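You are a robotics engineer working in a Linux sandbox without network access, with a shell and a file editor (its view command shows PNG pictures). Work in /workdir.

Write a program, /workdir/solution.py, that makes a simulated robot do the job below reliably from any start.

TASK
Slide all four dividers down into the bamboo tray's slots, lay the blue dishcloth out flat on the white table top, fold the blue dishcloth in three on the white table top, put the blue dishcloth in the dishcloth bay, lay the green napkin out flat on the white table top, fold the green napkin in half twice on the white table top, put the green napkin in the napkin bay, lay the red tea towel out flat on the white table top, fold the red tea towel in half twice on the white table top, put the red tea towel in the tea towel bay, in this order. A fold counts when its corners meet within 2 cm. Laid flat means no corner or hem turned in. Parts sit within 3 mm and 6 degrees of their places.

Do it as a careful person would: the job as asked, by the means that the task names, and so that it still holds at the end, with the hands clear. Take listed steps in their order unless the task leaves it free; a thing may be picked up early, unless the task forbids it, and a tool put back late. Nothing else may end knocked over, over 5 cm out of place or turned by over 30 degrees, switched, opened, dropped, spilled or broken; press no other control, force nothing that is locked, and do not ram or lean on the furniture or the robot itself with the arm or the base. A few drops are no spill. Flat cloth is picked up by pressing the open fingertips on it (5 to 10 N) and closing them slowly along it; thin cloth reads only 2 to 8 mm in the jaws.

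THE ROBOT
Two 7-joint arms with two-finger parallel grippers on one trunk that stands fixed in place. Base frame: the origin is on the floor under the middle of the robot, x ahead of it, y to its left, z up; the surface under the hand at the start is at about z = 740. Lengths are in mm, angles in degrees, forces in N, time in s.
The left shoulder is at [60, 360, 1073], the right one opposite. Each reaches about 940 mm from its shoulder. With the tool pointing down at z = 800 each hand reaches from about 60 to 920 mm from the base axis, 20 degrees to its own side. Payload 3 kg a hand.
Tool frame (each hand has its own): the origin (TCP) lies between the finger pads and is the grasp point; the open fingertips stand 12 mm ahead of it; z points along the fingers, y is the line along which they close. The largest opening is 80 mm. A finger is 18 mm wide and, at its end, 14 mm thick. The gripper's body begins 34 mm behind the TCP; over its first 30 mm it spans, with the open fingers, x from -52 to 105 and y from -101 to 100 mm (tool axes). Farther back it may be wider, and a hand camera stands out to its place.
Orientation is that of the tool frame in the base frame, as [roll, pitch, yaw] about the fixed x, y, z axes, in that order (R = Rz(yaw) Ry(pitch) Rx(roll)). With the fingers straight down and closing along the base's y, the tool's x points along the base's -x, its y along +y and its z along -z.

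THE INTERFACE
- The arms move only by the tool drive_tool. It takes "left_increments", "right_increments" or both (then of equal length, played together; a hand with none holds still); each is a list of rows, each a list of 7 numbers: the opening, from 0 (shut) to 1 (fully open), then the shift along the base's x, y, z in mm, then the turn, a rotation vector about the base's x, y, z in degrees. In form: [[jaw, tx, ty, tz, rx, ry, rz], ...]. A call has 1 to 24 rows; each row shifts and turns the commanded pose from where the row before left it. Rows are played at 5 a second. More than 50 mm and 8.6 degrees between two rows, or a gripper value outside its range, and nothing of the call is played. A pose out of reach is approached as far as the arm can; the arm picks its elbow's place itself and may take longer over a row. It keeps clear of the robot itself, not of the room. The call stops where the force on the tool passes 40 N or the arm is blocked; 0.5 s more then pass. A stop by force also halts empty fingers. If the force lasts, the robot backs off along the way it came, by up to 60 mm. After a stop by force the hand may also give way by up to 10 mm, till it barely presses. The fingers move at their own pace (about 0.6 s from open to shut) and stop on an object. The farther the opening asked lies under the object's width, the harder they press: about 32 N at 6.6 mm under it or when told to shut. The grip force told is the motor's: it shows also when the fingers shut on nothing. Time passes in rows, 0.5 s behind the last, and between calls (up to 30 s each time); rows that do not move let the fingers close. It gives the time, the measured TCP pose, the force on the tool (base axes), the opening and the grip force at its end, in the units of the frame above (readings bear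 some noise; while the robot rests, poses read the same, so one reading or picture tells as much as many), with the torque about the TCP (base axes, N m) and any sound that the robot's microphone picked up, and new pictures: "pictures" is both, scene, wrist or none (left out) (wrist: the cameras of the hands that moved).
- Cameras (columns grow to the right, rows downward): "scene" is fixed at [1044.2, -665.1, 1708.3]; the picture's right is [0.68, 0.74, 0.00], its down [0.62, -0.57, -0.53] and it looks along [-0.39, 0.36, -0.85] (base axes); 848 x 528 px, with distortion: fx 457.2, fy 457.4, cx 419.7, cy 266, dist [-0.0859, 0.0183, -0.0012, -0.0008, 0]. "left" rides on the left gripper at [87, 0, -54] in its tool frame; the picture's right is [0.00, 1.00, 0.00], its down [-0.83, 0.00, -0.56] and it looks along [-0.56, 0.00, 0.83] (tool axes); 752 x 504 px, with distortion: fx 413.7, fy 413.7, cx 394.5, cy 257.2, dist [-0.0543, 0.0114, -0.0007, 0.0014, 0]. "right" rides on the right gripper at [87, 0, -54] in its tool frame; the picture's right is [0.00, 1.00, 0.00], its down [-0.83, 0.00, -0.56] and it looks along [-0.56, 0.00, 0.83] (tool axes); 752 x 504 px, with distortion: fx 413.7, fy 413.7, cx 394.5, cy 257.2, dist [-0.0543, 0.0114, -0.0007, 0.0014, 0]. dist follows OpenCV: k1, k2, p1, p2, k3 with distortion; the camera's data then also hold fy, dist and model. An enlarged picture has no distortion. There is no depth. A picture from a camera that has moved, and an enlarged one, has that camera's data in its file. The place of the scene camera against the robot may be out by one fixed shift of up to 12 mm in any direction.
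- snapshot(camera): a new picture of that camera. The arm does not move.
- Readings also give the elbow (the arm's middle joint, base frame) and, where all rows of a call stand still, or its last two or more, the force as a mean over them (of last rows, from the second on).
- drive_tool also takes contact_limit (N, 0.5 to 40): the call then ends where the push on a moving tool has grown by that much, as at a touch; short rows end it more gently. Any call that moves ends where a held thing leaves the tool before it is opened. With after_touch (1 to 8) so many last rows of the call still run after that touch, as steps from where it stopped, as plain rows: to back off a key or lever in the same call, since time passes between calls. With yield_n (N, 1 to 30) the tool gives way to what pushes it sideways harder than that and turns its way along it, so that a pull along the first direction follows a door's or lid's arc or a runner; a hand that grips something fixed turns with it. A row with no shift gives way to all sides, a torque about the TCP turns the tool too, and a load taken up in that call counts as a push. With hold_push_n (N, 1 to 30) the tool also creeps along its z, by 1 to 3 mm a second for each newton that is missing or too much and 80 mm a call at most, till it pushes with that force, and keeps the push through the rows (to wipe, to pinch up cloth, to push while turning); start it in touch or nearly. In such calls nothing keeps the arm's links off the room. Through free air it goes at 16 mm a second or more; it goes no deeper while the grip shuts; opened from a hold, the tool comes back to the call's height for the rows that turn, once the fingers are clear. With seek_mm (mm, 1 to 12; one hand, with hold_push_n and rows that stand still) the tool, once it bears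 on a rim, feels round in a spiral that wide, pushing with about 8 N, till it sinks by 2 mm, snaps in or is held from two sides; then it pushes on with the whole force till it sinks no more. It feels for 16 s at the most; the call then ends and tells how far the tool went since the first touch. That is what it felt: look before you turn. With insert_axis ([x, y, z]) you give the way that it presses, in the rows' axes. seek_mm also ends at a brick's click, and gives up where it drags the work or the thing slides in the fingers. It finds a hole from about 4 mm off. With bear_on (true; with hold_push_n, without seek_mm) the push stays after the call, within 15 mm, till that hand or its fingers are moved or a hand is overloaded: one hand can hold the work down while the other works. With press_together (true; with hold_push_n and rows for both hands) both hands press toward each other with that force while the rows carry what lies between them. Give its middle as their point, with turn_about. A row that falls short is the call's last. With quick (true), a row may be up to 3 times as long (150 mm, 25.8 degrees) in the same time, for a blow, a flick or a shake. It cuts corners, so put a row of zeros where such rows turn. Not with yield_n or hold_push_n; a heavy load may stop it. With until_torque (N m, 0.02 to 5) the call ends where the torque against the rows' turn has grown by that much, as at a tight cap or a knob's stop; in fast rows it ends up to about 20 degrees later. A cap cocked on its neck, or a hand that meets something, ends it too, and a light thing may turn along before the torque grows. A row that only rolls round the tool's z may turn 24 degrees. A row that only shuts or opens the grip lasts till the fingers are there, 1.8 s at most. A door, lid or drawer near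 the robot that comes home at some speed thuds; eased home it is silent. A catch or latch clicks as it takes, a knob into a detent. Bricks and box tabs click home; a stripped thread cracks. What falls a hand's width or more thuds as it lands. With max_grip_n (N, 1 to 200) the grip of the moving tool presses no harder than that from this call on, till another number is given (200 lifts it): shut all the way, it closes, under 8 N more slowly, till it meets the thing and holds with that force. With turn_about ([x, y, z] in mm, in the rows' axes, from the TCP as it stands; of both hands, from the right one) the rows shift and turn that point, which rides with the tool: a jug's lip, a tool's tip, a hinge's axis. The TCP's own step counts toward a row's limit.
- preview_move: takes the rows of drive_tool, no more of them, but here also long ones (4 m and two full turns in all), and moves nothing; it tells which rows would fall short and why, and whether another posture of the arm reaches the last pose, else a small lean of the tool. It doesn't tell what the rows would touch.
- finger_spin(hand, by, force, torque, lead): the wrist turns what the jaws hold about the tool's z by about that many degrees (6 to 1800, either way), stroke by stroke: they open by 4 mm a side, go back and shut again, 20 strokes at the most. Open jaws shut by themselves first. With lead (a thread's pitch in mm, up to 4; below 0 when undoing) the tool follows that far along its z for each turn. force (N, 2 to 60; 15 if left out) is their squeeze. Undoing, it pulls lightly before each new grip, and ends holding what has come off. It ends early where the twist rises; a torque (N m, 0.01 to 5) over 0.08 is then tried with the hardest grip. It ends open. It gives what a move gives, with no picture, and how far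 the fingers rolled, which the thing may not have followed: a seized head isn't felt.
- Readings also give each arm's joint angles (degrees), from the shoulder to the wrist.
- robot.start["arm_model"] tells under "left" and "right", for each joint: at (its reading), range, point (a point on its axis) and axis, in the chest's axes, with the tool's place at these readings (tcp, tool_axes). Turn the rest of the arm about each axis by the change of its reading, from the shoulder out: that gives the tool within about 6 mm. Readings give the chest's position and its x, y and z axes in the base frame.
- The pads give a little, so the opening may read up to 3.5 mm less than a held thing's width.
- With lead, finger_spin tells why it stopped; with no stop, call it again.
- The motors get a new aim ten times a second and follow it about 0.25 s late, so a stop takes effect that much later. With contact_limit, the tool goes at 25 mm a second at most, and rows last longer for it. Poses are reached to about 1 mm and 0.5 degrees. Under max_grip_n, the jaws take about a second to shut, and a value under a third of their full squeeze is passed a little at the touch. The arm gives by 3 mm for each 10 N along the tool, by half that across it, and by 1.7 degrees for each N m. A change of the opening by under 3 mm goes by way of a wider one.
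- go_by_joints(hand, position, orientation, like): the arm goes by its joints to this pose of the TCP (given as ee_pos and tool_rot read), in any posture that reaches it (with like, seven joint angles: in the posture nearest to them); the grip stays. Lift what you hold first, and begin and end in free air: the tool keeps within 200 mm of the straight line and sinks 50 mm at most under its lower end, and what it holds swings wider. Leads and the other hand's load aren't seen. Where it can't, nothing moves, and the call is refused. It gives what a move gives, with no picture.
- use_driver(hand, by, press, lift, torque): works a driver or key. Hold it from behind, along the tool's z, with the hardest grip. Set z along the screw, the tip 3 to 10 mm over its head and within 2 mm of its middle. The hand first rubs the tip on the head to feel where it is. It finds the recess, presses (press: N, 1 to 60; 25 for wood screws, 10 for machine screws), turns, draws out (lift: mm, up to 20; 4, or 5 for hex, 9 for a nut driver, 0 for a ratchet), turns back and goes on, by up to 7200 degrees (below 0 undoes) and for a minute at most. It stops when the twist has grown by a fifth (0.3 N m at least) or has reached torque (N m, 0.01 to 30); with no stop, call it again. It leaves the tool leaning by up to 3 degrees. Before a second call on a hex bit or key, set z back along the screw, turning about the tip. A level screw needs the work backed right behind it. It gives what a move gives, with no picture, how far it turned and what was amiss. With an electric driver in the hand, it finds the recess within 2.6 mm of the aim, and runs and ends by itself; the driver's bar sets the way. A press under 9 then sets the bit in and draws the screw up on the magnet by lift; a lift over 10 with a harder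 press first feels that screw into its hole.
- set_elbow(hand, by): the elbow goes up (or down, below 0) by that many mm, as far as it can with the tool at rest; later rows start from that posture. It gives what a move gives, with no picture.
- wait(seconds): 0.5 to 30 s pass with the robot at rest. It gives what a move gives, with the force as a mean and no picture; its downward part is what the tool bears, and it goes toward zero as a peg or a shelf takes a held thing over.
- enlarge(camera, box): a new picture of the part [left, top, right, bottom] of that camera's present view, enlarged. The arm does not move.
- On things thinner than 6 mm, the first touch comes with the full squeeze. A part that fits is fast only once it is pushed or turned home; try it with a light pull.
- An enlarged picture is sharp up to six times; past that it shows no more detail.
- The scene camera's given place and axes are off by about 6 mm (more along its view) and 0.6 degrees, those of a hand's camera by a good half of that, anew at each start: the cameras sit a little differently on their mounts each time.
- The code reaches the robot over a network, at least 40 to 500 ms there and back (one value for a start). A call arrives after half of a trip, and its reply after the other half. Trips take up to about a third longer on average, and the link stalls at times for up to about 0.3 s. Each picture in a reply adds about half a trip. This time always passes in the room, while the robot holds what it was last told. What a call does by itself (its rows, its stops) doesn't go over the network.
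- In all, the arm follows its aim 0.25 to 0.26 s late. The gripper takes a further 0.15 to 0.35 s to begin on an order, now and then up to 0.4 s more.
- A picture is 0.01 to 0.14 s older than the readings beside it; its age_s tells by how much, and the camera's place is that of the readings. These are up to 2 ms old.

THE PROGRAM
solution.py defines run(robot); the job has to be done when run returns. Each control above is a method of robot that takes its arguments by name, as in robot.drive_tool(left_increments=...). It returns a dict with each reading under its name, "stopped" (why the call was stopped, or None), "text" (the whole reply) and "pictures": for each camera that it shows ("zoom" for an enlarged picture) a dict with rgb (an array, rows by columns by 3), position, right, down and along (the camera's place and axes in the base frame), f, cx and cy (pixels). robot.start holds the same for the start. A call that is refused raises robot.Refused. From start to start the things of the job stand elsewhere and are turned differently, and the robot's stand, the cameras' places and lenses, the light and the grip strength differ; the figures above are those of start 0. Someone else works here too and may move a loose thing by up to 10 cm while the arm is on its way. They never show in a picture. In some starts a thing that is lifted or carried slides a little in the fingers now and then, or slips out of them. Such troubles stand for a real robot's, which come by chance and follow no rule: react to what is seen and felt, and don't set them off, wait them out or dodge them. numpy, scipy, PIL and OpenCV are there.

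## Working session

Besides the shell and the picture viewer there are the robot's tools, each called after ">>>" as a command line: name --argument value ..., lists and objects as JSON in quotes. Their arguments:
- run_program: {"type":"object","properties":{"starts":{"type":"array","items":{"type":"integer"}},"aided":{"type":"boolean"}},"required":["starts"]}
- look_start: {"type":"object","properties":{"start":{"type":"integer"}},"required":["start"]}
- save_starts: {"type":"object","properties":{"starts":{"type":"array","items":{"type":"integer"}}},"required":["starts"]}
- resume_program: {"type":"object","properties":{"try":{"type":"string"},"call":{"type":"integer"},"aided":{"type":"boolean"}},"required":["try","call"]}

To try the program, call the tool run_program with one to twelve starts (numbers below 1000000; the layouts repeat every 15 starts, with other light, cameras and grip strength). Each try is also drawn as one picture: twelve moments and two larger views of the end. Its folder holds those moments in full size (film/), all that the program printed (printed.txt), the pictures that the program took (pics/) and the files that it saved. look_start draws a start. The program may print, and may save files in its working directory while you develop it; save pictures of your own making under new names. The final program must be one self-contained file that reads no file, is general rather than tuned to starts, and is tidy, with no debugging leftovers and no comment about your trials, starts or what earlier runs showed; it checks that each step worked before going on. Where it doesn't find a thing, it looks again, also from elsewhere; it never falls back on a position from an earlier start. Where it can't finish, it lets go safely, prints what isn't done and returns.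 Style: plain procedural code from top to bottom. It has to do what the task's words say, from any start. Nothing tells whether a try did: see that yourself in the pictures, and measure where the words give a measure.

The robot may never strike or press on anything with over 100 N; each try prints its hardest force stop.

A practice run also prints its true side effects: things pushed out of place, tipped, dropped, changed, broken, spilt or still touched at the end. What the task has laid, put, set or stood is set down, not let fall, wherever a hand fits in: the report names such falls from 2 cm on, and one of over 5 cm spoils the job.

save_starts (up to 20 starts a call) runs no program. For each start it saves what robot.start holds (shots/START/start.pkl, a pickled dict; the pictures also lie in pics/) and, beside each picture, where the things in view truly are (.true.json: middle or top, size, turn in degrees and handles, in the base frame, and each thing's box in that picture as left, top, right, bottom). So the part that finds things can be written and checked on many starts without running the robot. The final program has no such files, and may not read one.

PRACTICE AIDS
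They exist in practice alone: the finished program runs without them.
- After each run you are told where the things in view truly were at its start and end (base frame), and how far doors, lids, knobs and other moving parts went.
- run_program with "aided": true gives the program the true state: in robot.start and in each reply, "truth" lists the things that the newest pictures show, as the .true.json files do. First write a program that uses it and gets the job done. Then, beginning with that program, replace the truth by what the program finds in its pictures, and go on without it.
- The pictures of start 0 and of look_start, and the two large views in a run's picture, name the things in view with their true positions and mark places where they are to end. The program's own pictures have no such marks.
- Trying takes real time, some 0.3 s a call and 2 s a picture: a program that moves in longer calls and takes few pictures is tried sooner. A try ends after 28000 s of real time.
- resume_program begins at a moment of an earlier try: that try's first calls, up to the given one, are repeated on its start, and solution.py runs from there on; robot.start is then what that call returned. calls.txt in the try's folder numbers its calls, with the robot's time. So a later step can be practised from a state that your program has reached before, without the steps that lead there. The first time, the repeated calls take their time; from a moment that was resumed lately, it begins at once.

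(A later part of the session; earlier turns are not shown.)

```bash
cd /workdir && cat src/e_outline.py src/f_handling.py
```

```text
# ---------------------------------------------------------------- seeing the cloths

# For each cloth: the range of its hue, the least depth of its colour, its short and long side, the length of outline
# that gives a hem's direction, and whether it is to be folded in three rather than in half twice.
CLOTHS = {"blue dishcloth": {"hue": (-160, -100), "depth": 0.24, "sides": (250, 250), "leg": 12, "thirds": True},
          "green napkin": {"hue": (105, 165), "depth": 0.2, "sides": (250, 250), "leg": 12, "thirds": False},
          "red tea towel": {"hue": (-20, 20), "depth": 0.15, "sides": (260, 370), "leg": 24, "thirds": False}}


def colour_test(name):
    def test(logs):
        hue, depth = hue_and_depth(logs)
        low, high = CLOTHS[name]["hue"]
        return (hue > low) & (hue < high) & (depth > CLOTHS[name]["depth"]) & (logs.max(-1) > -1.7)
    return test


def outline_of(view, name, z=TABLE + 2):
    """The cloth's outline, anticlockwise in steps of 1 mm, and for each point whether the picture is cut off there."""
    x, y = view["position"][:2]
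    box = (state["edge"] - 90, 1160, max(y - 620, state["tray"][1] - 200), min(y + 620, state["tray"][1] + 1120))
    pixels = project(view, plane_grid(box, z))
    shown = sample(view["valid"], pixels) > 0.99
    mask = cv2.morphologyEx(np.uint8(colour_test(name)(sample(view["logs"], pixels)) & shown), cv2.MORPH_OPEN, np.ones((2, 2)))
    if name == "red tea towel":
        mask = cv2.morphologyEx(mask, cv2.MORPH_CLOSE, cv2.getStructuringElement(cv2.MORPH_ELLIPSE, (45, 45)))
    contours = cv2.findContours(mask, cv2.RETR_EXTERNAL, cv2.CHAIN_APPROX_NONE)[0]
    if not contours or max(map(cv2.contourArea, contours)) < 600:
        return None, None
    cells = max(contours, key=cv2.contourArea)[:, 0, ::-1]
    cut = cv2.erode(np.uint8(shown), np.ones((7, 7)), borderValue=0)[tuple(cells.T)] == 0
    points = ndimage.gaussian_filter1d(cells + [box[0] - 0.5, box[2] - 0.5], 1.0, axis=0, mode="wrap")
    run = np.r_[0, np.cumsum(np.linalg.norm(np.diff(points, axis=0), axis=1))]
    steps = np.arange(0, run[-1] + 0.5)
    outline = np.column_stack([np.interp(steps, run, points[:, 0]), np.interp(steps, run, points[:, 1]), 0 * steps + z])
    return outline, np.interp(steps, run, cut) > 0


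def area_of(outline):
    return cv2.contourArea(np.float32(outline[:, :2]))


def middle_of(outline):
    moments = cv2.moments(np.float32(outline[:, :2]))
    return np.array([moments["m10"] / moments["m00"], moments["m01"] / moments["m00"], TABLE])


def corners_of(outline, cut, span=12):
    """The outline's corners, those most like a true corner of the cloth first.

    Each has its tip, the bearing that leads from there into the cloth, its angle and its rating from 0 to 1."""
    def shifted(k):
        return np.roll(outline, -k, 0)

    ahead, behind = shifted(9) - outline, outline - shifted(-9)
    bend = np.degrees(np.arctan2(np.cross(behind, ahead)[:, 2], (ahead * behind).sum(1)))
    peaks = (bend == ndimage.maximum_filter1d(bend, 17, mode="wrap")) & (bend > 35)
    corners = []
    for i in np.flatnonzero(peaks & ~ndimage.maximum_filter1d(cut, 21, mode="wrap")):
        lines, straight = [], []
        for side in (1, -1):
            leg = outline.take(i + side * np.arange(3, 60), 0, mode="wrap")
            start, direction = leg[:span].mean(0), unit(leg[span - 3:span + 1].mean(0) - leg[:4].mean(0))
            astray = np.abs(np.cross(leg - start, direction)[:, 2]) > span / 12 + 0.12 * np.arange(len(leg))
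            lines.append((start, direction))
            straight.append(3 + np.r_[astray, True].argmax())
        (a, u), (b, v) = lines
        angle = (bearing(v) - bearing(u)) % 360
        if 10 < angle < 150:
            tip = a + u * np.cross(b - a, v)[2] / np.cross(u, v)[2]
            blunt = np.linalg.norm(outline - tip, axis=1).min() * math.sin(math.radians(angle / 2)) / 0.7
            rating = (math.exp(-((angle - 88) / (45 if angle < 88 else 25)) ** 2) * math.exp(-(max(blunt - span / 10, 0) / 1.8) ** 2)
                      * min(1, min(straight) / 28) * min(1, 0.4 + sum(straight) / 150))
            corners.append({"tip": outline[i], "inward": bearing(u) + angle / 2, "angle": angle, "rating": rating})
    return sorted(corners, key=lambda c: -c["rating"])


def covers(outline, points):
    """Whether each point lies within the outline."""
    origin = outline[:, :2].min(0) - 2
    mask = np.zeros(np.int32(np.ptp(outline[:, :2], axis=0) + 5), np.uint8)
    cv2.fillPoly(mask, [np.int32(outline[:, 1::-1] - origin[::-1] + 0.5)], 1)
    cells = np.clip(np.int32(np.asarray(points)[..., :2] - origin + 0.5), 0, np.array(mask.shape) - 1)
    return mask[cells[..., 0], cells[..., 1]] > 0


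def quadrangle_of(outline):
    """The corners (near right, far right, far left, near left) in which the outline's four sides would meet."""
    box = np.array([at(p, outline[0, 2]) for p in cv2.boxPoints(cv2.minAreaRect(np.float32(outline[:, :2])))])
    box = box[np.argsort([bearing(p - box.mean(0)) for p in box])]
    box = np.roll(box, -np.argmin(box[:, 0] + box[:, 1]), 0)
    for _ in range(2):
        sides = np.roll(box, -1, 0) - box
        lengths = np.linalg.norm(sides, axis=1)
        along = ((outline[:, None] - box) * sides).sum(2) / lengths ** 2
        nearest = np.abs(np.cross(outline[:, None] - box, sides)[..., 2] / lengths).argmin(1)
        lines = []
        for k in range(4):
            points = outline[(nearest == k) & (np.abs(along[:, k] - 0.5) < 0.44), :2]
            if len(points) < 10:
                return box
            line = cv2.fitLine(np.float32(points), cv2.DIST_HUBER, 1.5, 0.01, 0.01).ravel()
            lines.append((at(line[2:], outline[0, 2]), at(line[:2], 0)))
        crossings = [(a, u, b, v, np.cross(u, v)[2]) for (a, u), (b, v) in zip(lines[-1:] + lines[:-1], lines)]
        if min(abs(c[4]) for c in crossings) < 0.5:
            return box
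        box = np.array([a + u * np.cross(b - a, v)[2] / sine for a, u, b, v, sine in crossings])
    return box


def side_lengths(corners):
    """The lengths of the right, far, left and near side."""
    return np.linalg.norm(np.roll(corners, -1, 0) - corners, axis=1)


def departure(outline, corners):
    """How far the outline strays from the quadrangle, and the quadrangle's corners from the outline."""
    polygon = np.float32(corners[:, :2])
    astray = max(abs(cv2.pointPolygonTest(polygon, tuple(map(float, p[:2])), True)) for p in outline[::3])
    return astray, max(np.linalg.norm(outline - c, axis=1).min() for c in corners)


def seen_along(corners, direction):
    """The same corners, beginning with the side that runs most nearly along this bearing."""
    sides = np.roll(corners, -1, 0) - corners
    return np.roll(corners, -np.argmax(sides @ heading(direction) / side_lengths(corners)), 0)


def inner_points(outline):
    """Points of the table within the outline, and how far in each of them is."""
    low, high = outline.min(0) - 4, outline.max(0) + 4
    grid = plane_grid((low[0], high[0], low[1], high[1]), TABLE, 2.0)
    depths = 2 * ndimage.distance_transform_edt(covers(outline, grid))
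    return grid[depths > 0], depths[depths > 0]


# ---------------------------------------------------------------- handling cloth

SIDE = {"left": 1, "right": -1}
OTHER = {"left": "right", "right": "left"}


def work_place(x, y=0.0):
    """A point of the table, with y counted from the line beside the tray on which the cloths are worked."""
    return np.array([x, np.clip(state["home"][1] + 505, -60, 60) + y, TABLE])


def reaching(hand, p, R):
    """The orientation R, leaning out no more than it must for the hand to reach p."""
    axis = heading(bearing(np.asarray(p) - SHOULDER[hand]) - 90)
    leans = np.arange(0, 71, 2.0)
    margins = [reach_margin(hand, p, turn(axis, lean) @ R) for lean in leans]
    return turn(axis, leans[np.argmax(np.minimum(margins, 8))]) @ R


def carry(hand, p, R, **pace):
    return way(hand, p, reaching(hand, p, R), **pace)


def has_cloth(hand):
    return aim(hand)[2] < 0.1 and 0.8 < opening(hand) < 40


def both_hold():
    return all(map(has_cloth, HANDS))


def see_cloth(name, near, height):
    """Look down on a cloth till all of it shows. Gives its outline, and where the picture cuts that off."""
    for _ in range(3):
        hand = "left" if near[1] > 0 else "right"
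        back = 0 if inside_tray(near) else 0.15 * height
        view = look(hand, near - [back, 0, 0], height, -180 * SIDE[hand], park(OTHER[hand]))
        outline, cut = outline_of(view, name)
        if outline is None or not cut.any():
            break
        near, height = at((outline.min(0) + outline.max(0)) / 2, TABLE), height + 40
    return outline, cut


def find_cloth(name, near, height=480):
    """As see_cloth, but a cloth that isn't there is sought all over the table. The outline is None if it is nowhere."""
    outline, cut = see_cloth(name, near, height)
    for place in (work_place(680, 300), work_place(680, -100), at(state["tray"], TABLE), work_place(900, 100)):
        if outline is None:
            outline, cut = see_cloth(name, place, 540)
    return outline, cut


def over(spot, R, height=0.0):
    """Where the TCP is when the fingertips' lowest edge stands this high over cloth at the spot."""
    edge = FINGERTIP * R[:, 2] - 9 * R[:, 0] * np.clip(R[2, 0] * 8, -1, 1)
    return at(spot, TABLE + 3 + height) - edge


def leaning(hand, spot, yaw, lean=0.0, most=24):
    """The orientation for a pinch, leaning only so that both fingertips stay level; None where the spot is out of reach."""
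    for change in sorted(range(-50, 19, 2), key=abs):
        R = tool(yaw, lean + change, yaw)
        if -most <= lean + change <= 23 and reach_margin(hand, over(spot, R, 28), R) > 2:
            return R
    return None


def press_on(poses, gaps, force):
    """Set the fingertips down on the cloth; poses gives each hand's spot and orientation. Gives whether they got there."""
    def above(height, **pace):
        return both(*[way(hand, over(spot, R, height), R, **pace) for hand, (spot, R) in poses.items()])

    for hand in poses:
        unwind(hand)
    go(both(*[carry(hand, over(spot, R, 80), R, jaw=gaps[hand], speed=450) for hand, (spot, R) in poses.items()],
            *[park(hand) for hand in HANDS if hand not in poses and not has_cloth(hand)]))
    if any(inside_tray(spot, 40) for spot, _ in poses.values()):
        go(above(9, speed=25), contact_limit=4)
    else:
        go(above(28, speed=140), above(6, speed=60))
    if any(np.linalg.norm((position(hand) - over(spot, R))[:2]) > 10 for hand, (spot, R) in poses.items()):
        note("press_on missed", [position(hand) - over(spot, R) for hand, (spot, R) in poses.items()])
        return False
    for _ in range(3):
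        go(both(*[way(hand, rows=5) for hand in poses]), hold_push_n=force)
        if all(state["reply"][hand + "_force"][2] > force / 3 for hand in poses):
            break
    return True


def pinch(poses, gaps, force=7):
    """Press the open fingertips on the cloth and close them slowly along it. Gives whether every hand got hold."""
    if press_on(poses, gaps, force):
        for _ in range(3):
            if not go(both(*[way(hand, jaw=0, rows=3) for hand in poses]), hold_push_n=force)["stopped"]:
                break
    note("pinch", {h: (gaps[h], position(h)[2], opening(h)) for h in poses})
    return all(map(has_cloth, poses))


def rise(hands, height=70):
    go(both(*[carry(hand, aim(hand)[0] + height * UP, aim(hand)[1], speed=200) for hand in hands]))


def let_go(hands, gap=60):
    if hands:
        go(both(*[way(hand, jaw=gap) for hand in hands]))
        rise(hands)


def release(hands, outward, gap):
    """Undo a pinch: the finger on the cloth's side stays where it is while the other one opens toward the bearing."""
    shifts = {hand: aim(hand)[1][:, 1] * (aim(hand)[1][:, 1] @ heading(outward)) * gap / 2 for hand in hands}
    go(both(*[way(hand, aim(hand)[0] + at(shifts[hand], 0), jaw=gap, rows=5) for hand in hands]),
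       both(*[way(hand, rows=2) for hand in hands]))
    if state["reply"]["stopped"]:
        go(both(*[way(hand, jaw=gap) for hand in hands]))
    rise(hands, 90)


def set_down_cloth():
    """Bring whatever cloth is still held well over the table, lower it, and let go with both hands."""
    held = [hand for hand in HANDS if has_cloth(hand)]
    if held:
        nearest = min(aim(hand)[0][0] for hand in held)
        if nearest < state["edge"] + 70:
            inward = [state["edge"] + 230 - nearest, 0, 40]
            go(both(*[carry(hand, aim(hand)[0] + inward, aim(hand)[1], speed=150) if hand in held else park(hand) for hand in HANDS]))
        floor = TABLE + 35 + TRAY_RIM * any(inside_tray(aim(hand)[0], 110) for hand in held)
        go(both(*[carry(hand, at(aim(hand)[0], min(floor, aim(hand)[0][2])), aim(hand)[1], speed=150) for hand in held]))
    let_go(HANDS)


def take_heap(outline):
    """Pinch a cloth somewhere well within its outline, clear of the tray's walls. Gives the hand that holds it, or None."""
    points, depths = inner_points(outline)
    walls = distance_to(tray_shape()[1:], state["tray"], points + 30 * UP)
    merit = (np.minimum(depths, 45) - 3 * np.maximum(42 - walls, 0) - 3 * np.maximum(state["edge"] + 45 - points[:, 0], 0)
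             - np.linalg.norm(points - points.mean(0), axis=1) / 10)
    merits = {hand: merit - np.maximum(np.linalg.norm((points - SHOULDER[hand])[:, :2], axis=1) - 700, 0) ** 2 / 1000
              - 100 * (hand == "left") * inside_tray(points, 100) for hand in HANDS}
    hand = max(HANDS, key=lambda h: merits[h].max())
    spot = points[merits[hand].argmax()]
    gap = 70 if walls[merits[hand].argmax()] > 65 else 44
    R = leaning(hand, spot, bearing(spot - SHOULDER[hand]) - 180 * SIDE[hand], most=34)
    if R is not None and pinch({hand: (spot, R)}, {hand: gap}):
        return hand
    let_go([hand], gap)
    return None


def clear_work_area(names):
    """Move those of these cloths aside that lie where another one is to be spread out."""
    for name, aside in zip(names[::-1], (work_place(670, 430), work_place(880, 350))):
        near = work_place(750, 250)
        for _ in range(3):
            outline, _ = find_cloth(name, near)
            if outline is None or outline[:, 1].min() > work_place(0, 235)[1] - 40 * (outline[:, 0].min() > 790):
                break
            shot("aside " + name, outline)
            near, hand = middle_of(outline), take_heap(outline)
            if hand:
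                R, height = aim(hand)[1], TABLE + 0.75 * CLOTHS[name]["sides"][1]
                goal = aside if hand == "left" else work_place(680, 50)
                go(carry(hand, at(aim(hand)[0], height), R), carry(hand, at(goal, height), R), way(hand, rows=2),
                   carry(hand, at(goal, TABLE + 45), R, speed=150))
                near = at(position(hand), TABLE)
                set_down_cloth()


def hem_leans(axis, span):
    """The yaw and lean of each hand at a hem that runs from the right one to the left one; close together, they lean apart."""
    room = np.interp(wrap(axis - 90) + 90, [0, 45, 90, 135, 180], [255, 175, 175, 195, 285])
    lean = np.clip((room - span) / 6, 0, 17)
    return {hand: (axis - 90 - 90 * SIDE[hand], lean * (1 - 0.3 * SIDE[hand] * heading(axis)[0])) for hand in HANDS}


def hold(span, middle, height, axis, **pace):
    """The waypoint at which a held hem lies along this axis, this high over the place of its middle."""
    ways = []
    for hand, (yaw, lean) in hem_leans(axis, span).items():
        R = tool(yaw, lean, yaw)
        ways.append(carry(hand, over(middle + SIDE[hand] * span / 2 * heading(axis), R, height), R, **pace))
    return both(*ways)


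def swing(span, first, last, **pace):
    """Waypoints that take a held hem in small turns from one (middle, height, axis) to another."""
    count = max(math.ceil(abs(last[2] - first[2]) / 15), 1)
    return [hold(span, *[a + (b - a) * k / count for a, b in zip(first, last)], **pace) for k in range(count + 1)]


def axis_from(right, left):
    return wrap(bearing(left - right) - 90) + 90
```

```bash
cd /workdir && cat src/g_flatten.py
```

```text
# ---------------------------------------------------------------- laying a cloth out flat

# The ways to pinch a corner, as its depth from the tip and the fingers' gap: beside all its layers, or on the top one.
ASTRIDE, ON_TOP = (18, 60), (34, 42)


def is_flat(name, outline):
    short, long = CLOTHS[name]["sides"]
    corners = quadrangle_of(outline)
    misfit = min(np.abs(side_lengths(corners) - [a, b, a, b]).max() for a, b in ((short, long), (long, short)))
    astray, missing = departure(outline, corners)
    return (misfit < 14 and astray < 11 and missing < 9 and area_of(outline) > 0.975 * short * long
            and corners[:, 0].min() > state["edge"] and first_fold_grip(name, outline) is not None)


def rated_corners(name, outline, cut, origin, shunned, layered):
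    """The outline's corners and its point farthest from the origin, each with its worth and style for a pinch.

    shunned lists places that promise less, each with a radius; layered tells that corners may lie on one another."""
    corners = corners_of(outline, cut, CLOTHS[name]["leg"])[:8]
    distances = np.linalg.norm((outline - origin)[:, :2], axis=1) * (outline[:, 0] > state["edge"] + 25)
    k = distances.argmax()
    if not cut[k]:
        around = outline.take(range(k - 35, k + 36), 0, mode="wrap").mean(0)
        corners.append({"tip": outline[k], "inward": bearing(around - outline[k]), "angle": 64, "rating": 0.08})
    for corner in corners:
        corner["misses"] = sum(np.linalg.norm((corner["tip"] - p)[:2]) < radius for p, radius in shunned)
        corner["worth"] = (corner["rating"] + 0.05) * 0.35 ** corner["misses"]
        corner["out"] = np.linalg.norm((corner["tip"] - origin)[:2]) / max(distances[k], 1)
        corner["style"] = ON_TOP if layered and corner["angle"] > 65 else ASTRIDE
    return corners


def corner_pose(hand, corner, toward=None, apart=1000):
    """The spot and orientation at which a hand pinches a corner, or None.

    toward is the yaw that leaves the corner untwisted; the hand leans back if the other one is not far apart."""
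    depth, gap = corner["style"]
    depth += np.clip((88 - corner["angle"]) / 5, 0, 8) + 5 * min(corner["misses"], 2)
    spot = at(corner["tip"] + depth * heading(corner["inward"]), TABLE)
    middle = bearing(spot - SHOULDER[hand]) - 45 * SIDE[hand]
    toward = middle if toward is None else toward
    wanted = toward + wrap(corner["inward"] - toward)
    yaw = np.clip(wanted, max(middle - 155, -40 * SIDE[hand] - 175), min(middle + 155, -40 * SIDE[hand] + 175))
    R = leaning(hand, spot, yaw, np.clip((290 - apart) / 4, 0, 17) * (abs(wrap(yaw - toward)) < 80))
    on_table = spot[0] - abs(heading(yaw)[1]) * (gap / 2 + 7) > state["edge"] + 6 and not inside_tray(spot, 60)
    return (spot, R) if R is not None and on_table and abs(yaw - wanted) < 25 else None


def hands_fit(poses):
    """Whether both hands can stand at these spots without meeting."""
    if any(pose is None for pose in poses.values()):
        return False
    chord = at(sum(SIDE[hand] * (spot - 110 * R[:, 2]) for hand, (spot, R) in poses.items()), 0)
    facing = [-SIDE[hand] * unit(chord) @ R for hand, (_, R) in poses.items()]
    bulk = sum(max(55, 130 * abs(y) + 15 * abs(x), 115 * x + 30 * abs(y)) for x, y, _ in facing)
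    arms = np.interp(bearing(chord), [0, 45, 90, 135, 180], [228, 111, 111, 168, 261])
    return 3 < bearing(chord) < 177 and np.linalg.norm(chord) > max(bulk, arms) + 18


def like_a_side(name, distance):
    """How well a distance between two corners fits a side of the cloth, from 0 to 1; the long side counts for more."""
    return max(weight * math.exp(-((distance - side + 8) / 28) ** 2) for side, weight in zip(CLOTHS[name]["sides"], (0.6, 1.0)))


def best_pair(name, corners):
    """The two corners that promise most when taken with both hands, as {hand: (corner, pose)}; empty if none do."""
    best = (0.12, {})
    for right, left in itertools.permutations(corners, 2):
        distance, axis = np.linalg.norm(left["tip"] - right["tip"]), axis_from(right["tip"], left["tip"])
        merit = right["worth"] * left["worth"] * (0.2 + like_a_side(name, distance)) * (distance > 185)
        if merit > best[0]:
            poses = {"left": corner_pose("left", left, axis - 180, distance), "right": corner_pose("right", right, axis, distance)}
            if hands_fit(poses):
                best = (merit, {"left": (left, poses["left"]), "right": (right, poses["right"])})
    return best[1]


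def best_single(corners):
    """The corner that promises most for one hand, as {hand: (corner, pose)}; empty if none does."""
    for corner in sorted(corners, key=lambda c: -c["worth"] * (0.3 + c["out"])):
        for hand in sorted(HANDS, key=lambda h: np.linalg.norm(corner["tip"] - SHOULDER[h])):
            pose = corner_pose(hand, corner)
            if pose is not None and corner["worth"] > 0.04:
                return {hand: (corner, pose)}
    return {}


def best_partner(name, corners, holder, trust):
    """The corner that the free hand had best take; trust tells how surely the holder has a true corner."""
    hand, held = OTHER[holder], at(position(holder), TABLE)

    def merit(corner):
        distance = np.linalg.norm(corner["tip"] - held) + 12
        return corner["worth"] * (min(trust + 0.2, 1) * like_a_side(name, distance) + 0.4 * corner["out"] ** 2) * (distance > 150)

    for corner in sorted(corners, key=merit, reverse=True):
        ends = {hand: corner["tip"], holder: held}
        toward = axis_from(ends["right"], ends["left"]) - 90 - 90 * SIDE[hand]
        pose = corner_pose(hand, corner, toward, np.linalg.norm(corner["tip"] - held))
        if merit(corner) > 0.004 and hands_fit({hand: pose, holder: (held, orientation(holder))}):
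            return {hand: (corner, pose)}
    return {}


def hang_and_draw(name, hand):
    """Let the cloth hang from one hand, and draw it out over the table so that its other corners show; the hand keeps hold."""
    length, tail = math.hypot(*CLOTHS[name]["sides"]) - 16, -102 * SIDE[hand]
    end, R = work_place(710, SIDE[hand] * (length - 170)), tool(tail)

    def place(back, height, **pace):
        return carry(hand, over(end + back * heading(tail), R, height), R, **pace)

    p, now, _ = aim(hand)
    go(both(carry(hand, at([max(p[0], state["edge"] + 70), p[1]], max(p[2], TABLE + 0.8 * length)), now), park(OTHER[hand])),
       place(length + 50, length + 40, speed=220), way(hand, rows=4))
    if has_cloth(hand):
        go(place(50, 34), place(0, 18, speed=150))


def stretch(name):
    """Lift the cloth with both hands and pull it straight between them. Gives their distance then."""
    short, long = CLOTHS[name]["sides"]
    right, left = aim("right")[0], aim("left")[0]
    span, top = np.linalg.norm((left - right)[:2]) - 6, (work_place(700), long + 5, 90)
    rise(HANDS, 90)
    if both_hold():
        go(*swing(span, (at((left + right) / 2, TABLE), 130, axis_from(right, left)), top), hold(span, *top, rows=2))
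    if both_hold():
        before = position("left") - position("right")
        more = max(math.hypot(short, long) - 10 - span, 10) / 2
        go(both(*[way(hand, aim(hand)[0] + SIDE[hand] * more * heading(90), speed=25) for hand in HANDS]), contact_limit=2.5)
        span += (position("left") - position("right") - before)[1] - 8
    note("stretched", round(np.linalg.norm((left - right)[:2])), round(span), [opening(h) for h in HANDS], (state["reply"]["stopped"] or "")[:70])
    watch("taut", 150)
    return span


def lay_by_hem(name, span, length):
    """Draw the hanging cloth down on the table, and let its held hem go past the near edge, where that falls open.

    The hands keep hold where too little of the cloth lies on the table to keep it there. Gives whether they let go."""
    edge, y = state["edge"], work_place(0)[1]
    end, start = work_place(edge - 20), work_place(min(edge + length + 72, 880))
    go(hold(span, work_place(700), length + 10, 90), hold(span, start, length - 5, 90, speed=150),
       hold(span, start, length - 5, 90, rows=3), hold(span, end + [70, 0, 0], 32, 90, speed=200), hold(span, end, 8, 90, speed=150))
    view = scene_view([work_place(x, y) for x, y in ((edge, -330), (1000, -330), (1000, 330), (edge, 330))])
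    box = (edge + 55, edge + length - 80, y - span / 2 + 15, y + span / 2 - 15)
    covered = ndimage.grey_closing(np.nan_to_num(table_map([view], box, TABLE + 3, 4, colour_test(name)), nan=1), 6)
    note("covered", covered.mean(), both_hold())
    watch("held", 110)
    laid = both_hold() and covered.mean() > 0.78
    if laid:
        let_go(HANDS)
    return laid


def spread(name, span, hand):
    """Draw the hanging cloth out toward the far side, so that its lower corners show, and let go with one hand."""
    height = min(CLOTHS[name]["sides"][1], 290) - 20
    go(hold(span, work_place(530), height + 20, 90, speed=200), hold(span, work_place(530), height, 90, rows=2),
       hold(span, work_place(725), 36, 90, speed=200), hold(span, work_place(775), 12, 90, speed=150))
    spread_out = both_hold()
    if spread_out:
        let_go([hand])
    return spread_out


def draw_smooth(name, outline):
    """Press the shut fingers on the far corners and draw the cloth away by them, which rolls out what lies behind."""
    short, long = CLOTHS[name]["sides"]
    corners, (points, depths) = quadrangle_of(outline), inner_points(outline)
    length = short if side_lengths(corners)[3] > (short + long) / 2 else long
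    near_hem = min(bay_place(name)[0], 590) - short / 6 if CLOTHS[name]["thirds"] else state["edge"] + (36 if length == short else 27)
    poses, pulls = {}, {}
    for hand, corner in zip(HANDS, corners[[2, 1]]):
        spot = points[(np.linalg.norm(points - corner + [20, 14 * SIDE[hand], 0], axis=1) + 20 * np.maximum(12 - depths, 0)).argmin()]
        pull = min(np.clip(near_hem + length - corner[0], 20, 200), 850 - spot[0])
        pulls[hand] = np.array([pull, SIDE[hand] * (2 if pull > 30 else 8), 0])
        poses[hand] = (spot, reaching(hand, over(spot + pulls[hand], DOWN), tool(-(120 if length == short else 138) * SIDE[hand])))
    if hands_fit(poses) and press_on(poses, dict.fromkeys(HANDS, 4), 4):
        go(both(*[way(hand, aim(hand)[0] + pulls[hand], speed=60) for hand in HANDS]), hold_push_n=4)
    note("drawn", pulls, state["reply"]["stopped"])
    rise(HANDS)


def lean_back(hand):
    """The waypoint at which a hand that holds the cloth leaves room for the other one."""
    p, R, _ = aim(hand)
    yaw = yaw_and_swing(hand, R)[0]
    return carry(hand, at(p, TABLE + 38 + 32 * inside_tray(p, 130)), tool(yaw, 20, yaw))


def lay_out_flat(name, near, layered):
    """Take the cloth by corner after corner till two of one side are held, and lay it down by them. Gives its outline, or None.

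    layered tells that the cloth may lie doubled, corner on corner."""
    short, long = CLOTHS[name]["sides"]
    last, trust, taken, shunned, stretches = None, {}, {}, [], 0
    for _ in range(90):
        held = [hand for hand in HANDS if has_cloth(hand)]
        if len(held) == 2:
            span, weaker = stretch(name), min(HANDS, key=trust.get)
            length = span + sum(taken.values())
            side = next((side for side in (short, long) if abs(length - side) < 25), None)
            layered = side is not None or (short == long and length > 1.25 * long)
            last, shunned, near, stretches = None, [], work_place(620), stretches + 1
            trust[OTHER[weaker]] *= 0.8
            if both_hold() and side and lay_by_hem(name, span, short + long - side):
                last, layered = "laid", False
            elif both_hold() and spread(name, span, weaker):
                last, shunned = "spread", [(position(weaker), 70)] * (not side)
            continue
        if held and last != "spread":
            hang_and_draw(name, held[0])
            last, shunned, layered, near = "spread", [], False, at(position(held[0]), TABLE)
            continue
        on_top = layered and stretches % 3 != 2
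        if held:
            hand, spot = OTHER[held[0]], position(held[0])
            view = look(hand, (590, spot[1] + 270 * SIDE[hand]), 480, -180 * SIDE[hand], lean_back(held[0]))
            outline, cut = outline_of(view, name)
            corners = [] if outline is None else rated_corners(name, outline, cut, spot, shunned, on_top)
            chosen = best_partner(name, corners, held[0], trust[held[0]]) if len(shunned) < 4 else {}
            shot("partner %s %.2f" % (on_top, trust[held[0]]), outline, corners, [c["tip"] for c, _ in chosen.values()])
            if not chosen:
                set_down_cloth()
                last, shunned, near = None, [(spot, 70)] * int(trust[held[0]] < 0.5), work_place(650)
                continue
        else:
            outline, cut = find_cloth(name, near)
            if outline is None or is_flat(name, outline):
                return outline
            near, share = middle_of(outline), area_of(outline) / short / long
            if share > {"laid": 0.55, "drawn": 0.93}.get(last, 9):
                shot("draw %.2f" % share, outline)
                draw_smooth(name, outline)
                last, near = "drawn" if last == "laid" else None, near + [40, 0, 0]
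                continue
            corners = rated_corners(name, outline, cut, near, shunned, on_top and share < 0.65)
            chosen = (last != "laid" and best_pair(name, corners)) or best_single(corners)
            shot("take %s %.2f" % (on_top, share), outline, corners, [c["tip"] for c, _ in chosen.values()])
            last = None
            if not chosen:
                hand = take_heap(outline)
                trust[hand], taken[hand] = 0, 35
                continue
        gaps = {hand: corner["style"][1] for hand, (corner, _) in chosen.items()}
        pinch({hand: pose for hand, (_, pose) in chosen.items()}, gaps)
        for hand, (corner, (spot, _)) in chosen.items():
            trust[hand] = corner["rating"] * (0.2 if layered and corner["angle"] > 65 else 1) + 0.25 * len(held)
            taken[hand] = 5 + 0.7 * np.linalg.norm(corner["tip"] - spot)
            if not has_cloth(hand):
                shunned += [(corner["tip"], 15)] * (1 if np.linalg.norm(position(hand) - spot) < 35 else 4)
        let_go([hand for hand in chosen if not has_cloth(hand)], max(gaps.values()))
    set_down_cloth()
    return None
```

```bash
cd /workdir && cat src/h_folding.py src/i_run.py
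```

```text
# ---------------------------------------------------------------- folding a cloth and putting it in its bay

FARTHEST_BAY = 735.0


def bay_place(name, inward=TRAY_WIDTH / 2, z=TABLE):
    """A point on the middle line of the cloth's bay, this far in from the outside of the tray's left wall."""
    return placed(state["tray"], [BAYS[name][0] * state["way round"], TRAY_WIDTH / 2 - inward, z - TABLE])


def grip_across(corners, share):
    """The poses for pinching a cloth at its left and right side, this share of the way along it; None if out of reach."""
    right, left = corners[0] + share * (corners[1] - corners[0]), corners[3] + share * (corners[2] - corners[3])
    axis = axis_from(right, left)
    spots = {"left": at(left - 11 * heading(axis), TABLE), "right": at(right + 11 * heading(axis), TABLE)}
    leans = hem_leans(axis, np.linalg.norm(spots["left"] - spots["right"]))
    poses = {hand: (spot, leaning(hand, spot, *leans[hand], most=36)) for hand, spot in spots.items()}
    return poses if -15 < axis < 195 and all(R is not None for _, R in poses.values()) else None


def first_fold_grip(name, outline):
    """The poses for pinching a flat cloth to fold it along its long sides; None where it lies badly for that."""
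    corners, (short, long) = quadrangle_of(outline), CLOTHS[name]["sides"]
    if CLOTHS[name]["thirds"]:
        return grip_across(corners, 2 / 3) if abs(axis_from(*corners[[0, 3]]) - 90) < 25 else None
    turned = [np.roll(corners, k, 0) for k in (0, 1, -1)]
    grips = [grip_across(c, 1 / 2) for c in turned if side_lengths(c)[3] > long - 30]
    return next((grip for grip in grips if grip), None)


def take_across(poses, gap, force):
    """Pinch with both hands. Gives the span, the middle and the axis of the line between them, or None."""
    if poses and pinch(poses, dict.fromkeys(HANDS, gap), force):
        left, right = poses["left"][0], poses["right"][0]
        return np.linalg.norm(left - right) - 2, (left + right) / 2, axis_from(right, left)
    let_go(HANDS, gap)
    return None


def fold_in_three(name, outline, gap):
    """Carry the line two thirds of the way in over to the near hem, so that the cloth lies in three layers."""
    line = take_across(first_fold_grip(name, outline), gap, 8)
    if line:
        span, middle, axis = line
        third = CLOTHS[name]["sides"][0] / 3
        radius = third - gap / 2
        arc = ((15 - third, 18), (-0.4 * radius, 0.7 * radius), (0.3 * radius, 0.75 * radius), (0.75 * radius, 0.5 * radius), (radius - 3, 13))
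        lay_crease(gap, axis + 90, *[hold(span, middle + (third + s) * heading(axis + 90), height, axis, speed=80) for s, height in arc])
    state["facing"] = 90
    return middle_of(outline)


def lay_crease(gap, outward, *ways):
    """Carry the pinched crease along the waypoints and undo the pinch; a cloth that has left one hand is just set down."""
    if both_hold():
        go(*ways)
        watch("down", 70)
    if both_hold():
        release(HANDS, outward, gap)
    else:
        set_down_cloth()


def fold_once(name, outline, gap):
    """Lift the cloth by its middle line till both halves hang, and draw them down on the table, crease first.

    The strip is laid aslant, so that both hands fit at its middle."""
    short, place, back = CLOTHS[name]["sides"][0], work_place(665, 20), heading(-45)
    line = take_across(first_fold_grip(name, outline), gap, 8)
    if line:
        span, middle, axis = line
        free, crease = (short - gap) / 2, place - (short / 4 - gap / 2) * back
        start = crease + (free + 45) * back
        go(*swing(span, (middle, free + 25, axis), (start, free + 25, 45), speed=130), hold(span, start, free + 15, 45, rows=4))
        path = ((free + 20, free - 10), (free / 2 + 32, free / 2 + 5), (40, 25), (0, 7))
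        lay_crease(gap, 135, *[hold(span, crease + s * back, height, 45, speed=120) for s, height in path])
    return place


def fold_again(name, outline, gap):
    """Lift the strip by its middle, and draw both halves over the table's near edge, which lays them on one another."""
    long = CLOTHS[name]["sides"][1]
    crease = work_place(np.clip(bay_place(name)[0], state["edge"] + long / 2 + 50, FARTHEST_BAY - 15))
    line = take_across(grip_across(seen_along(quadrangle_of(outline), 45), 1 / 2), gap, 9)
    if line:
        span, middle, axis = line
        height, brink = (long - gap) / 2 + 25, work_place(state["edge"] - 90)
        go(*swing(span, (middle, height, axis), (work_place(580), height, 90), speed=130))
        watch("lifted", 80)
        lay_crease(gap, 0, hold(span, brink, height, 90, speed=200), hold(span, brink, 14, 90, speed=200), hold(span, brink, 14, 90, rows=2),
                   hold(span, crease - [40, 0, 0], 14, 90, speed=130), hold(span, crease, 7, 90, speed=100))
    state["facing"] = 180
    return crease - [long / 4, 0, 0]


def take_crease(edge, inward):
    """Pinch a folded cloth at the middle of its last crease: one finger rests on it, the other pushes the crease to that."""
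    gap, u = 40, heading(inward)
    if press_on({"right": (edge + 12 * u, tool(inward - 90))}, {"right": gap}, 3):
        p = aim("right")[0]
        go(way("right", jaw=gap * 7 / 8), way("right", p + 14 * u, jaw=0, rows=7), way("right", p + 16 * u),
           way("right", rows=2), hold_push_n=3)
    note("crease", position("right"), opening("right"), state["reply"]["stopped"])
    return has_cloth("right")


def tow(name, inward, trail):
    """Tow the held cloth over the table and the tray's wall into its bay.

    The hand turns as the cloth trails behind it, and swings wide to bring the tail in line with the bay."""
    p, R, _ = aim("right")
    offset, tail = yaw_and_swing("right", R)[0] - inward, at(p, TABLE) + trail * heading(inward)
    end, across = TRAY_WIDTH / 2 + 0.45 * trail + 5, heading(state["tray"][3])
    depths, heights = (-100, -25, 30, 0.6 * end, end - 25, end), (p[2] - TABLE + 16, 90, 90, 63, 38, 24)
    ways, p = [way("right", p + 12 * UP, speed=60)], at(p, TABLE)
    depth = TRAY_WIDTH / 2 - own_axes(state["tray"], p)[1]
    while depth < end - 1:
        wide = np.clip(0.6 * (bay_place(name) - tail) @ across, -45, 45) * np.clip(-depth / 120, 0, 1)
        p = p + min(23, end - depth) * unit(bay_place(name, depth + 60) + wide * across - p)
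        depth, tail = TRAY_WIDTH / 2 - own_axes(state["tray"], p)[1], p + trail * unit(tail - p)
        ways.append(way("right", p + np.interp(depth, depths, heights) * UP, tool(bearing(tail - p) + offset), speed=120))
    go(*ways)
    state["facing"] = yaw_and_swing("right", orientation("right"))[0] - offset
    watch("towed", 70)


def put_in_bay(name, near):
    """Bring the bay within reach, and tow the folded cloth into it."""
    if locate_tray() is not None and bay_place(name)[0] > FARTHEST_BAY + 10:
        slide_tray(state["tray"] - [bay_place(name)[0] - FARTHEST_BAY, 0, 0, 0, 0, 0])
        locate_tray()
    outline, _ = find_cloth(name, near, 380)
    if outline is None:
        return
    corners = seen_along(quadrangle_of(outline), state["facing"])
    edge, tail = at(corners[[0, 3]].mean(0), TABLE), at(corners[[1, 2]].mean(0), TABLE)
    inward, length = bearing(tail - edge) % 360, np.linalg.norm(tail - edge)
    if CLOTHS[name]["thirds"]:
        if pinch({"right": (edge + 20 * heading(inward), tool(inward))}, {"right": 80}, 9):
            tow(name, inward, length - 20)
        let_go(["right"], 50)
    else:
        if take_crease(edge, inward):
            tow(name, inward, length - 30)
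        release(["right"], state["facing"] - 180, 40)


def fits_size(outline, width, length, slack):
    """Whether an outline is a rectangle of this size, closely enough for the corners of its layers to meet."""
    corners = quadrangle_of(outline)
    sides = side_lengths(corners)
    misfits = [sides - [a, b, a, b] for a, b in ((width, length), (length, width))]
    return any(-20 * slack < m.min() and m.max() < 14 * slack for m in misfits) and max(departure(outline, corners)) < 14 * slack


def stage_of(name, outline, slack):
    """How far a cloth has come, as far as its outline tells."""
    short, long = CLOTHS[name]["sides"]
    folded = (short / 3, long) if CLOTHS[name]["thirds"] else (short / 2, long / 2)
    if inside_tray(outline).any():
        in_bay = (np.abs((outline - bay_place(name)) @ axes_of(state["tray"]))[:, :2] < [BAYS[name][1] / 2 + 8, 156]).all()
        return "in its bay" if in_bay and fits_size(outline, *folded, slack + 0.4) else "crumpled"
    if fits_size(outline, *folded, slack):
        return "folded"
    if fits_size(outline, short / 2, long, slack - 0.2):
        return "folded once"
    return "flat" if is_flat(name, outline) else "crumpled"


def put_away(name):
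    """Lay a cloth flat, fold it and put it in its bay. A step that fails is repeated; a spoilt fold is begun anew."""
    stages = ["crumpled", "flat"] + ["folded once"] * (not CLOTHS[name]["thirds"]) + ["folded", "in its bay"]
    stage, near, repeats, setbacks = "crumpled", work_place(700, 250), 0, 0
    while stage != "in its bay" and setbacks < 6:
        if stage == "crumpled":
            outline = lay_out_flat(name, near, setbacks > 0)
        else:
            if stage == "folded":
                put_in_bay(name, near)
                near = bay_place(name)
            elif stage == "folded once":
                near = fold_again(name, outline, 56 + 7 * repeats)
            elif CLOTHS[name]["thirds"]:
                near = fold_in_three(name, outline, 42 + 5 * repeats)
            else:
                near = fold_once(name, outline, 42 + 5 * repeats)
            outline, _ = find_cloth(name, near, 400)
        if outline is None:
            break
        shown, near = stage_of(name, outline, 1 + 0.12 * setbacks), middle_of(outline)
        shot("%s > %s" % (stage, shown), outline, marks=quadrangle_of(outline), fold=True)
        if shown == stages[stages.index(stage) + 1]:
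            stage, repeats = shown, 0
        elif shown == stage and repeats < 2:
            repeats += 1
        else:
            stage, repeats, setbacks = "crumpled", 0, setbacks + 1
    return stage


# ---------------------------------------------------------------- the job

def do_job(undone):
    """Work through the job in its order, striking each step that is done from the list."""
    if not survey():
        return
    state["home"] = state["tray"].copy()
    filled = put_in_dividers()
    put_tray_back()
    if not filled:
        return
    undone.pop(0)
    calibrate_left_camera()
    names = list(CLOTHS)
    for k, name in enumerate(names):
        clear_work_area(names[k + 1:])
        if put_away(name) != "in its bay":
            break
        undone.pop(0)
    put_tray_back()


def run(robot):
    begin(robot)
    undone = ["slide the dividers into the tray's slots"] + [f"lay out and fold the {name} and put it in its bay" for name in CLOTHS]
    try:
        do_job(undone)
    except robot.Refused as refusal:
        print("Stopped, since a move was refused:", refusal)
    set_down_cloth()
    go(both(*map(park, HANDS)))
    for step in undone:
        print("Not done:", step)
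```

```bash
cd /workdir && cat src/c_wood.py
```

```text
# ---------------------------------------------------------------- finding the tray and the dividers

# A pose is (x, y, z, yaw, pitch, roll), with the thing's own x along its long side.
# A shape is a list of boxes (x0, x1, y0, y1, z0, z1) in the thing's own axes, each with the test for its colour.
TRAY_LENGTH, TRAY_WIDTH, TRAY_FLOOR, TRAY_RIM = 504.0, 316.0, 5.0, 46.0
TRAY = [((-252, 252, -158, 158, 0, 5), is_bamboo), ((-252, 252, -158, -150, 0, 46), is_bamboo),
        ((-252, 252, 150, 158, 0, 46), is_bamboo)]
SLOTS = (-240.5, -113.5, 59.5, 240.0)
BAYS = {"blue dishcloth": (-177.0, 115.0), "green napkin": (-27.0, 161.0), "red tea towel": (150.0, 168.0)}
DIVIDER_LENGTH, DIVIDER_THICKNESS, DIVIDER_HEIGHT = 299.0, 12.0, 41.0
# Sunlight turns walnut as yellow as bamboo in the shade, so a divider is sought with three limits for its hue.
DIVIDER_SHAPES = [[((-149.5, 149.5, -6, 6, -20.5, 20.5), lambda logs, hue=hue: is_walnut(logs, hue))] for hue in (44, 49, 55)]
DIVIDER = DIVIDER_SHAPES[-1]
ON_TABLE, ANYHOW = [0, 1, 3], [0, 1, 2, 3, 4, 5]


def axes_of(pose):
    return Rotation.from_euler("ZYX", pose[3:6], degrees=True).as_matrix()


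def placed(pose, points):
    """Points given in a thing's own axes, in the base frame."""
    return np.asarray(points, float) @ axes_of(pose).T + pose[:3]


def own_axes(pose, points):
    return (np.asarray(points, float) - pose[:3]) @ axes_of(pose)


def distance_to(shape, pose, points):
    """How far each point is from a thing."""
    own = own_axes(pose, points)
    return np.min([np.linalg.norm(own - np.clip(own, box[::2], box[1::2]), axis=-1) for box, _ in shape], 0)


def slot_offset(n):
    return SLOTS[n] * state["way round"]


def tray_shape():
    """The tray with the dividers that sit in it."""
    return TRAY + [((slot_offset(n) - 6, slot_offset(n) + 6, -149.5, 149.5, 5, 46), is_walnut) for n in state["filled"]]


def outline_points(shape, k, eye):
    """Points on the edges of box k that are outlines from the eye: (places, edge directions, the box's middle there)."""
    limits = np.reshape(shape[k][0], (3, 2)).astype(float)
    found = []
    for a in range(3):
        b, c = (a + 1) % 3, (a + 2) % 3
        length = limits[a, 1] - limits[a, 0]
        for i, j in ((0, 0), (0, 1), (1, 0), (1, 1)):
            facing = [(eye[m] - limits[m, n]) * (2 * n - 1) > 0 for m, n in ((b, i), (c, j))]
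            if facing[0] != facing[1] and length > 10:
                for t in np.linspace(limits[a, 0] + 3.5, limits[a, 1] - 3.5, int(max(5, length / 10))):
                    p, middle = np.zeros(3), limits.mean(1)
                    p[[a, b, c]], middle[a] = (t, limits[b, i], limits[c, j]), t
                    found.append((p, np.eye(3)[a], middle))
    found = np.array(found)
    for box, _ in shape[:k] + shape[k + 1:]:
        with np.errstate(divide="ignore", invalid="ignore"):
            hits = (np.reshape(box, (3, 2)).T[:, None] + [[[-1.5]], [[1.5]]] - eye) / (found[:, 0] - eye)
        found = found[~(hits.min(0).max(1) < np.minimum(hits.max(0).min(1), 1.0))]
    return found[:, 0], found[:, 1], found[:, 2]


def measure_outline(view, shape, k, pose, reach):
    """Where the colour of box k ends near its expected outline: model points, their pixels, and the outward normals."""
    points, directions, middles = outline_points(shape, k, own_axes(pose, view["position"]))
    if not len(points):
        return np.zeros((0, 3)), np.zeros((0, 2)), np.zeros((0, 2))
    pixel = project(view, placed(pose, points))
    along = project(view, placed(pose, points + directions)) - pixel
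    along /= np.maximum(np.linalg.norm(along, axis=1, keepdims=True), 1e-9)
    normal = along[:, ::-1] * [1, -1]
    normal *= np.sign(((pixel - project(view, placed(pose, middles))) * normal).sum(1, keepdims=True))
    offsets = np.arange(-reach - 4, reach + 4.1, 0.5)
    lines = pixel[:, None] + offsets[None, :, None] * normal[:, None]
    colour = np.mean([sample(view["colour"], lines + m * along[:, None], 1) for m in (-2, -1, 0, 1, 2)], 0)
    usable, logs = sample(view["valid"], lines) > 0.99, np.log(colour)
    inside = shape[k][1](logs)
    edge = usable[:, :-16] & usable[:, 16:] & (inside[:, :-16] | inside[:, 3:-13]) & ~inside[:, 16:]
    step = np.linalg.norm(np.sqrt(colour[:, 6:-10]) - np.sqrt(colour[:, 10:-6]), axis=-1)
    strength = step * edge * (1 - 0.5 * (offsets[8:-8] / reach) ** 2)
    kept, best = np.flatnonzero(strength.max(1) > 0.04), strength.argmax(1)
    window = colour[kept[:, None], best[kept, None] + np.arange(3, 14)]
    change = window[:, :1] - window[:, -1:]
    share = np.clip(((window - window[:, -1:]) * change).sum(2) / np.maximum((change ** 2).sum(2), 1e-9), 0, 1)
    shifts = offsets[best[kept] + 3] + 0.5 * (share.sum(1) - 0.5)
    return points[kept], pixel[kept] + shifts[:, None] * normal[kept], normal[kept]


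def fit_outline(views, shape, pose, reaches, free=ON_TABLE, calibrate=False):
    """Refine a pose on the pictures' edges. Gives the pose, the edge points that agree, and the camera's mount."""
    start, free = np.r_[pose, np.zeros(6)], list(free) + list(range(6, 12)) * calibrate
    spread = np.array([20, 20, 10, 5, 5, 8, 2, 2, 2, 0.3, 0.3, 0.3])[free]
    best = start

    def changed(steps):
        values = start.copy()
        values[free] += steps * spread
        return values

    def mounted(values):
        return [remounted(v, values[6:]) for v in views] if calibrate else views

    def misses(steps):
        values = changed(steps)
        parts = [((project(v, placed(values, points)) - pixels) * normals).sum(1)
                 for v, (points, pixels, normals) in zip(mounted(values), edges)]
        return np.concatenate(parts + [steps])

    steps = np.zeros(len(free))
    for reach in reaches:
        edges = [[np.concatenate(part) for part in
                  zip(*[measure_outline(v, shape, k, best, reach) for k in range(len(shape))])] for v in mounted(best)]
        if free:
            steps = optimize.least_squares(misses, steps, loss="cauchy", f_scale=reach / 3, ftol=1e-3, xtol=1e-3).x
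            best = changed(steps)
    points = np.concatenate([e[0] for e in edges])
    return best[:6], points[np.abs(misses(steps)[:len(points)]) < 1.2], best[6:]


def best_rectangle(score, box, step, length, width, rim, bearings):
    """The pose at which a rectangle covers the most of the score while its rim covers the least."""
    half = int((math.hypot(length, width) / 2 + rim) / step) + 1
    xs, ys = np.meshgrid(*[np.arange(-half, half + 1) * step] * 2, indexing="ij")
    best = (-np.inf, None)
    for angle in bearings:
        u = heading(angle)
        beyond = np.maximum(np.abs(xs * u[0] + ys * u[1]) - length / 2, np.abs(ys * u[0] - xs * u[1]) - width / 2)
        inside = np.clip(0.5 - beyond / step, 0, 1)
        ring = np.clip(0.5 - (beyond - rim) / step, 0, 1) - inside
        kernel = inside / inside.sum() - 0.5 * ring / ring.sum()
        response = cv2.filter2D(np.float32(score), -1, np.float32(kernel), borderType=cv2.BORDER_CONSTANT)
        i, j = np.unravel_index(response.argmax(), response.shape)
        if response[i, j] > best[0]:
            best = (response[i, j], np.array([box[0] + i * step, box[2] + j * step, TABLE, angle, 0, 0]))
    return best


def table_edge(views):
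    """The x of the table's near edge, or None."""
    box = (330, 700, -700, 700)
    white = table_map(views, box, TABLE, 2, is_table)
    dark, pale = white < 0.3, white > 0.7
    rise = (dark[:-6] & dark[2:-4] & pale[4:-2] & pale[6:]).sum(1)
    return box[0] + 2 * (np.convolve(rise, np.ones(2), "same").argmax() + 3.0) if rise.max() > 40 else None


def search_tray(views):
    """The tray's rough pose from its colour, or None."""
    box = (150, 1150, -950, 50)
    score = np.nan_to_num(2 * table_map(views, box, TABLE + 20, 8, lambda logs: is_bamboo(logs) | is_walnut(logs)) - 1)
    score[:int((state["edge"] + 10 - box[0]) / 8)] = 0
    value, pose = best_rectangle(score, box, 8, TRAY_LENGTH, TRAY_WIDTH + 10, 30, np.arange(-39, 40, 3.0))
    return pose if value > 0.45 else None


def tray_is_pinned(points):
    """Whether the edge points found fix the tray both lengthwise and across."""
    across = (np.abs(points[:, 1]) > 157).sum()
    return (np.abs(points[:, 1]) < 149).sum() >= 20 and across >= 25


def inside_tray(points, margin=0.0):
    own = own_axes(state["tray"], points)
    return (np.abs(own[..., 0]) < TRAY_LENGTH / 2 + margin) & (np.abs(own[..., 1]) < TRAY_WIDTH / 2 + margin)


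def bars(cells, width, step):
    """The middles and bearings of bars of a divider's length and of this width that the points fill."""
    if len(cells) < 100:
        return []
    origin = cells.mean(0)
    cells = cells - origin
    half = int(np.linalg.norm(cells, axis=1).max()) + width
    counts = np.array([np.bincount(np.int32(cells @ heading(a + 90) + half + 0.5), minlength=2 * half + 2)
                       for a in np.arange(180) + 0.37], float)
    kernel = np.r_[[-0.06 * width] * 5, 0, 0, np.ones(width - 1), 0, 0, [-0.06 * width] * 5]
    response = ndimage.convolve1d(counts, kernel, axis=1) * step * step / (width * DIVIDER_LENGTH)
    peaks = np.argwhere((response == ndimage.maximum_filter(response, (9, 15))) & (response > 0.25))
    found = []
    for angle, offset in sorted(peaks, key=lambda k: -response[tuple(k)])[:7]:
        u, v = heading(angle + 0.37), heading(angle + 90.37)
        along = cells[np.abs(cells @ v - (offset - half)) < width / 2] @ u
        filled = np.convolve(np.bincount(np.int32(along - along.min())), np.ones(int(DIVIDER_LENGTH)))
        middle = along.min() + np.flatnonzero(filled >= 0.99 * filled.max()).mean() + 1 - DIVIDER_LENGTH / 2
        found.append((origin + middle * u + (offset - half) * v, angle + 0.37))
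    return found


def spine(pose):
    return placed(pose, [(x, 0, 0) for x in range(-140, 141, 10)])


def best_dividers(views, shape, guesses, reaches, free, least, known):
    """Those guesses that the pictures bear out once they are refined, the best first."""
    rated = []
    for guess in guesses:
        pose, points, _ = fit_outline(views, shape, guess, reaches, free)
        shown = np.concatenate([seen(v, spine(pose)) for v in views])
        walnut = np.concatenate([shape[0][1](sample(v["logs"], project(v, spine(pose)))) for v in views])
        lowest = pose[2] - np.abs(axes_of(pose)[2]) @ DIVIDER[0][0][1::2]
        borne = TABLE - 6 < lowest < TABLE + TRAY_RIM + 8 and (pose[0] > state["edge"] or inside_tray(pose[:3]))
        if borne and shown.sum() >= 15 and walnut[shown].mean() > 0.8 and len(points) > least * shown.sum():
            rated.append((len(points), pose))
    found = []
    for _, pose in sorted(rated, key=lambda r: -r[0]):
        others = [(DIVIDER, other) for other in known + found] + [(tray_shape(), state["tray"])]
        if all((distance_to(*other, spine(pose)) < 2).mean() < 0.2 for other in others):
            found.append(pose)
    return found


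def standing_dividers(views, box, least=0.8):
    """The dividers that stand on the table within the box (x0, x1, y0, y1); least is how plainly they must show."""
    box = (max(box[0], state["edge"] - 2), *box[1:])
    grid = plane_grid(box, TABLE + DIVIDER_HEIGHT / 2, 2.0)
    layers = np.array([table_map(views, box, TABLE + z, 2.0, DIVIDER[0][1]) for z in (12, 37)])
    solid = ~(layers < 0.9).any(0) & np.isfinite(layers).any(0) & ~inside_tray(grid, 5)
    guesses = [np.r_[middle, angle, 0, 0] for middle, angle in bars(grid[solid], 12, 2.0)]
    return best_dividers(views, DIVIDER, guesses, (5, 2), ON_TABLE, least, [])


def stray_dividers(views, shape, box, standing):
    """The dividers that lie or lean anywhere within the box, on the table or the tray, the plainest first."""
    guesses = []
    for z in (8, 24, 40, 56):
        grid = plane_grid(box, TABLE + z, 3.0)
        searched = np.where(inside_tray(grid, 10), shape is not DIVIDER, grid[..., 0] > state["edge"])
        cells = grid[searched & (table_map(views, box, TABLE + z, 3.0, shape[0][1]) > 0.9)]
        for known, pose in [(DIVIDER, other) for other in standing] + [(tray_shape()[3:], state["tray"])]:
            if known and len(cells):
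                cells = cells[distance_to(known, pose, cells + (25 - z) * UP) > 6]
        for width, roll in ((12, 0), (36, 90)):
            guesses += [np.r_[middle, angle, 0, roll] for middle, angle in bars(cells, width, 3.0)[:2]]
    return best_dividers(views, shape, guesses, (14, 7, 3, 2), ANYHOW, 0.7, standing)
```

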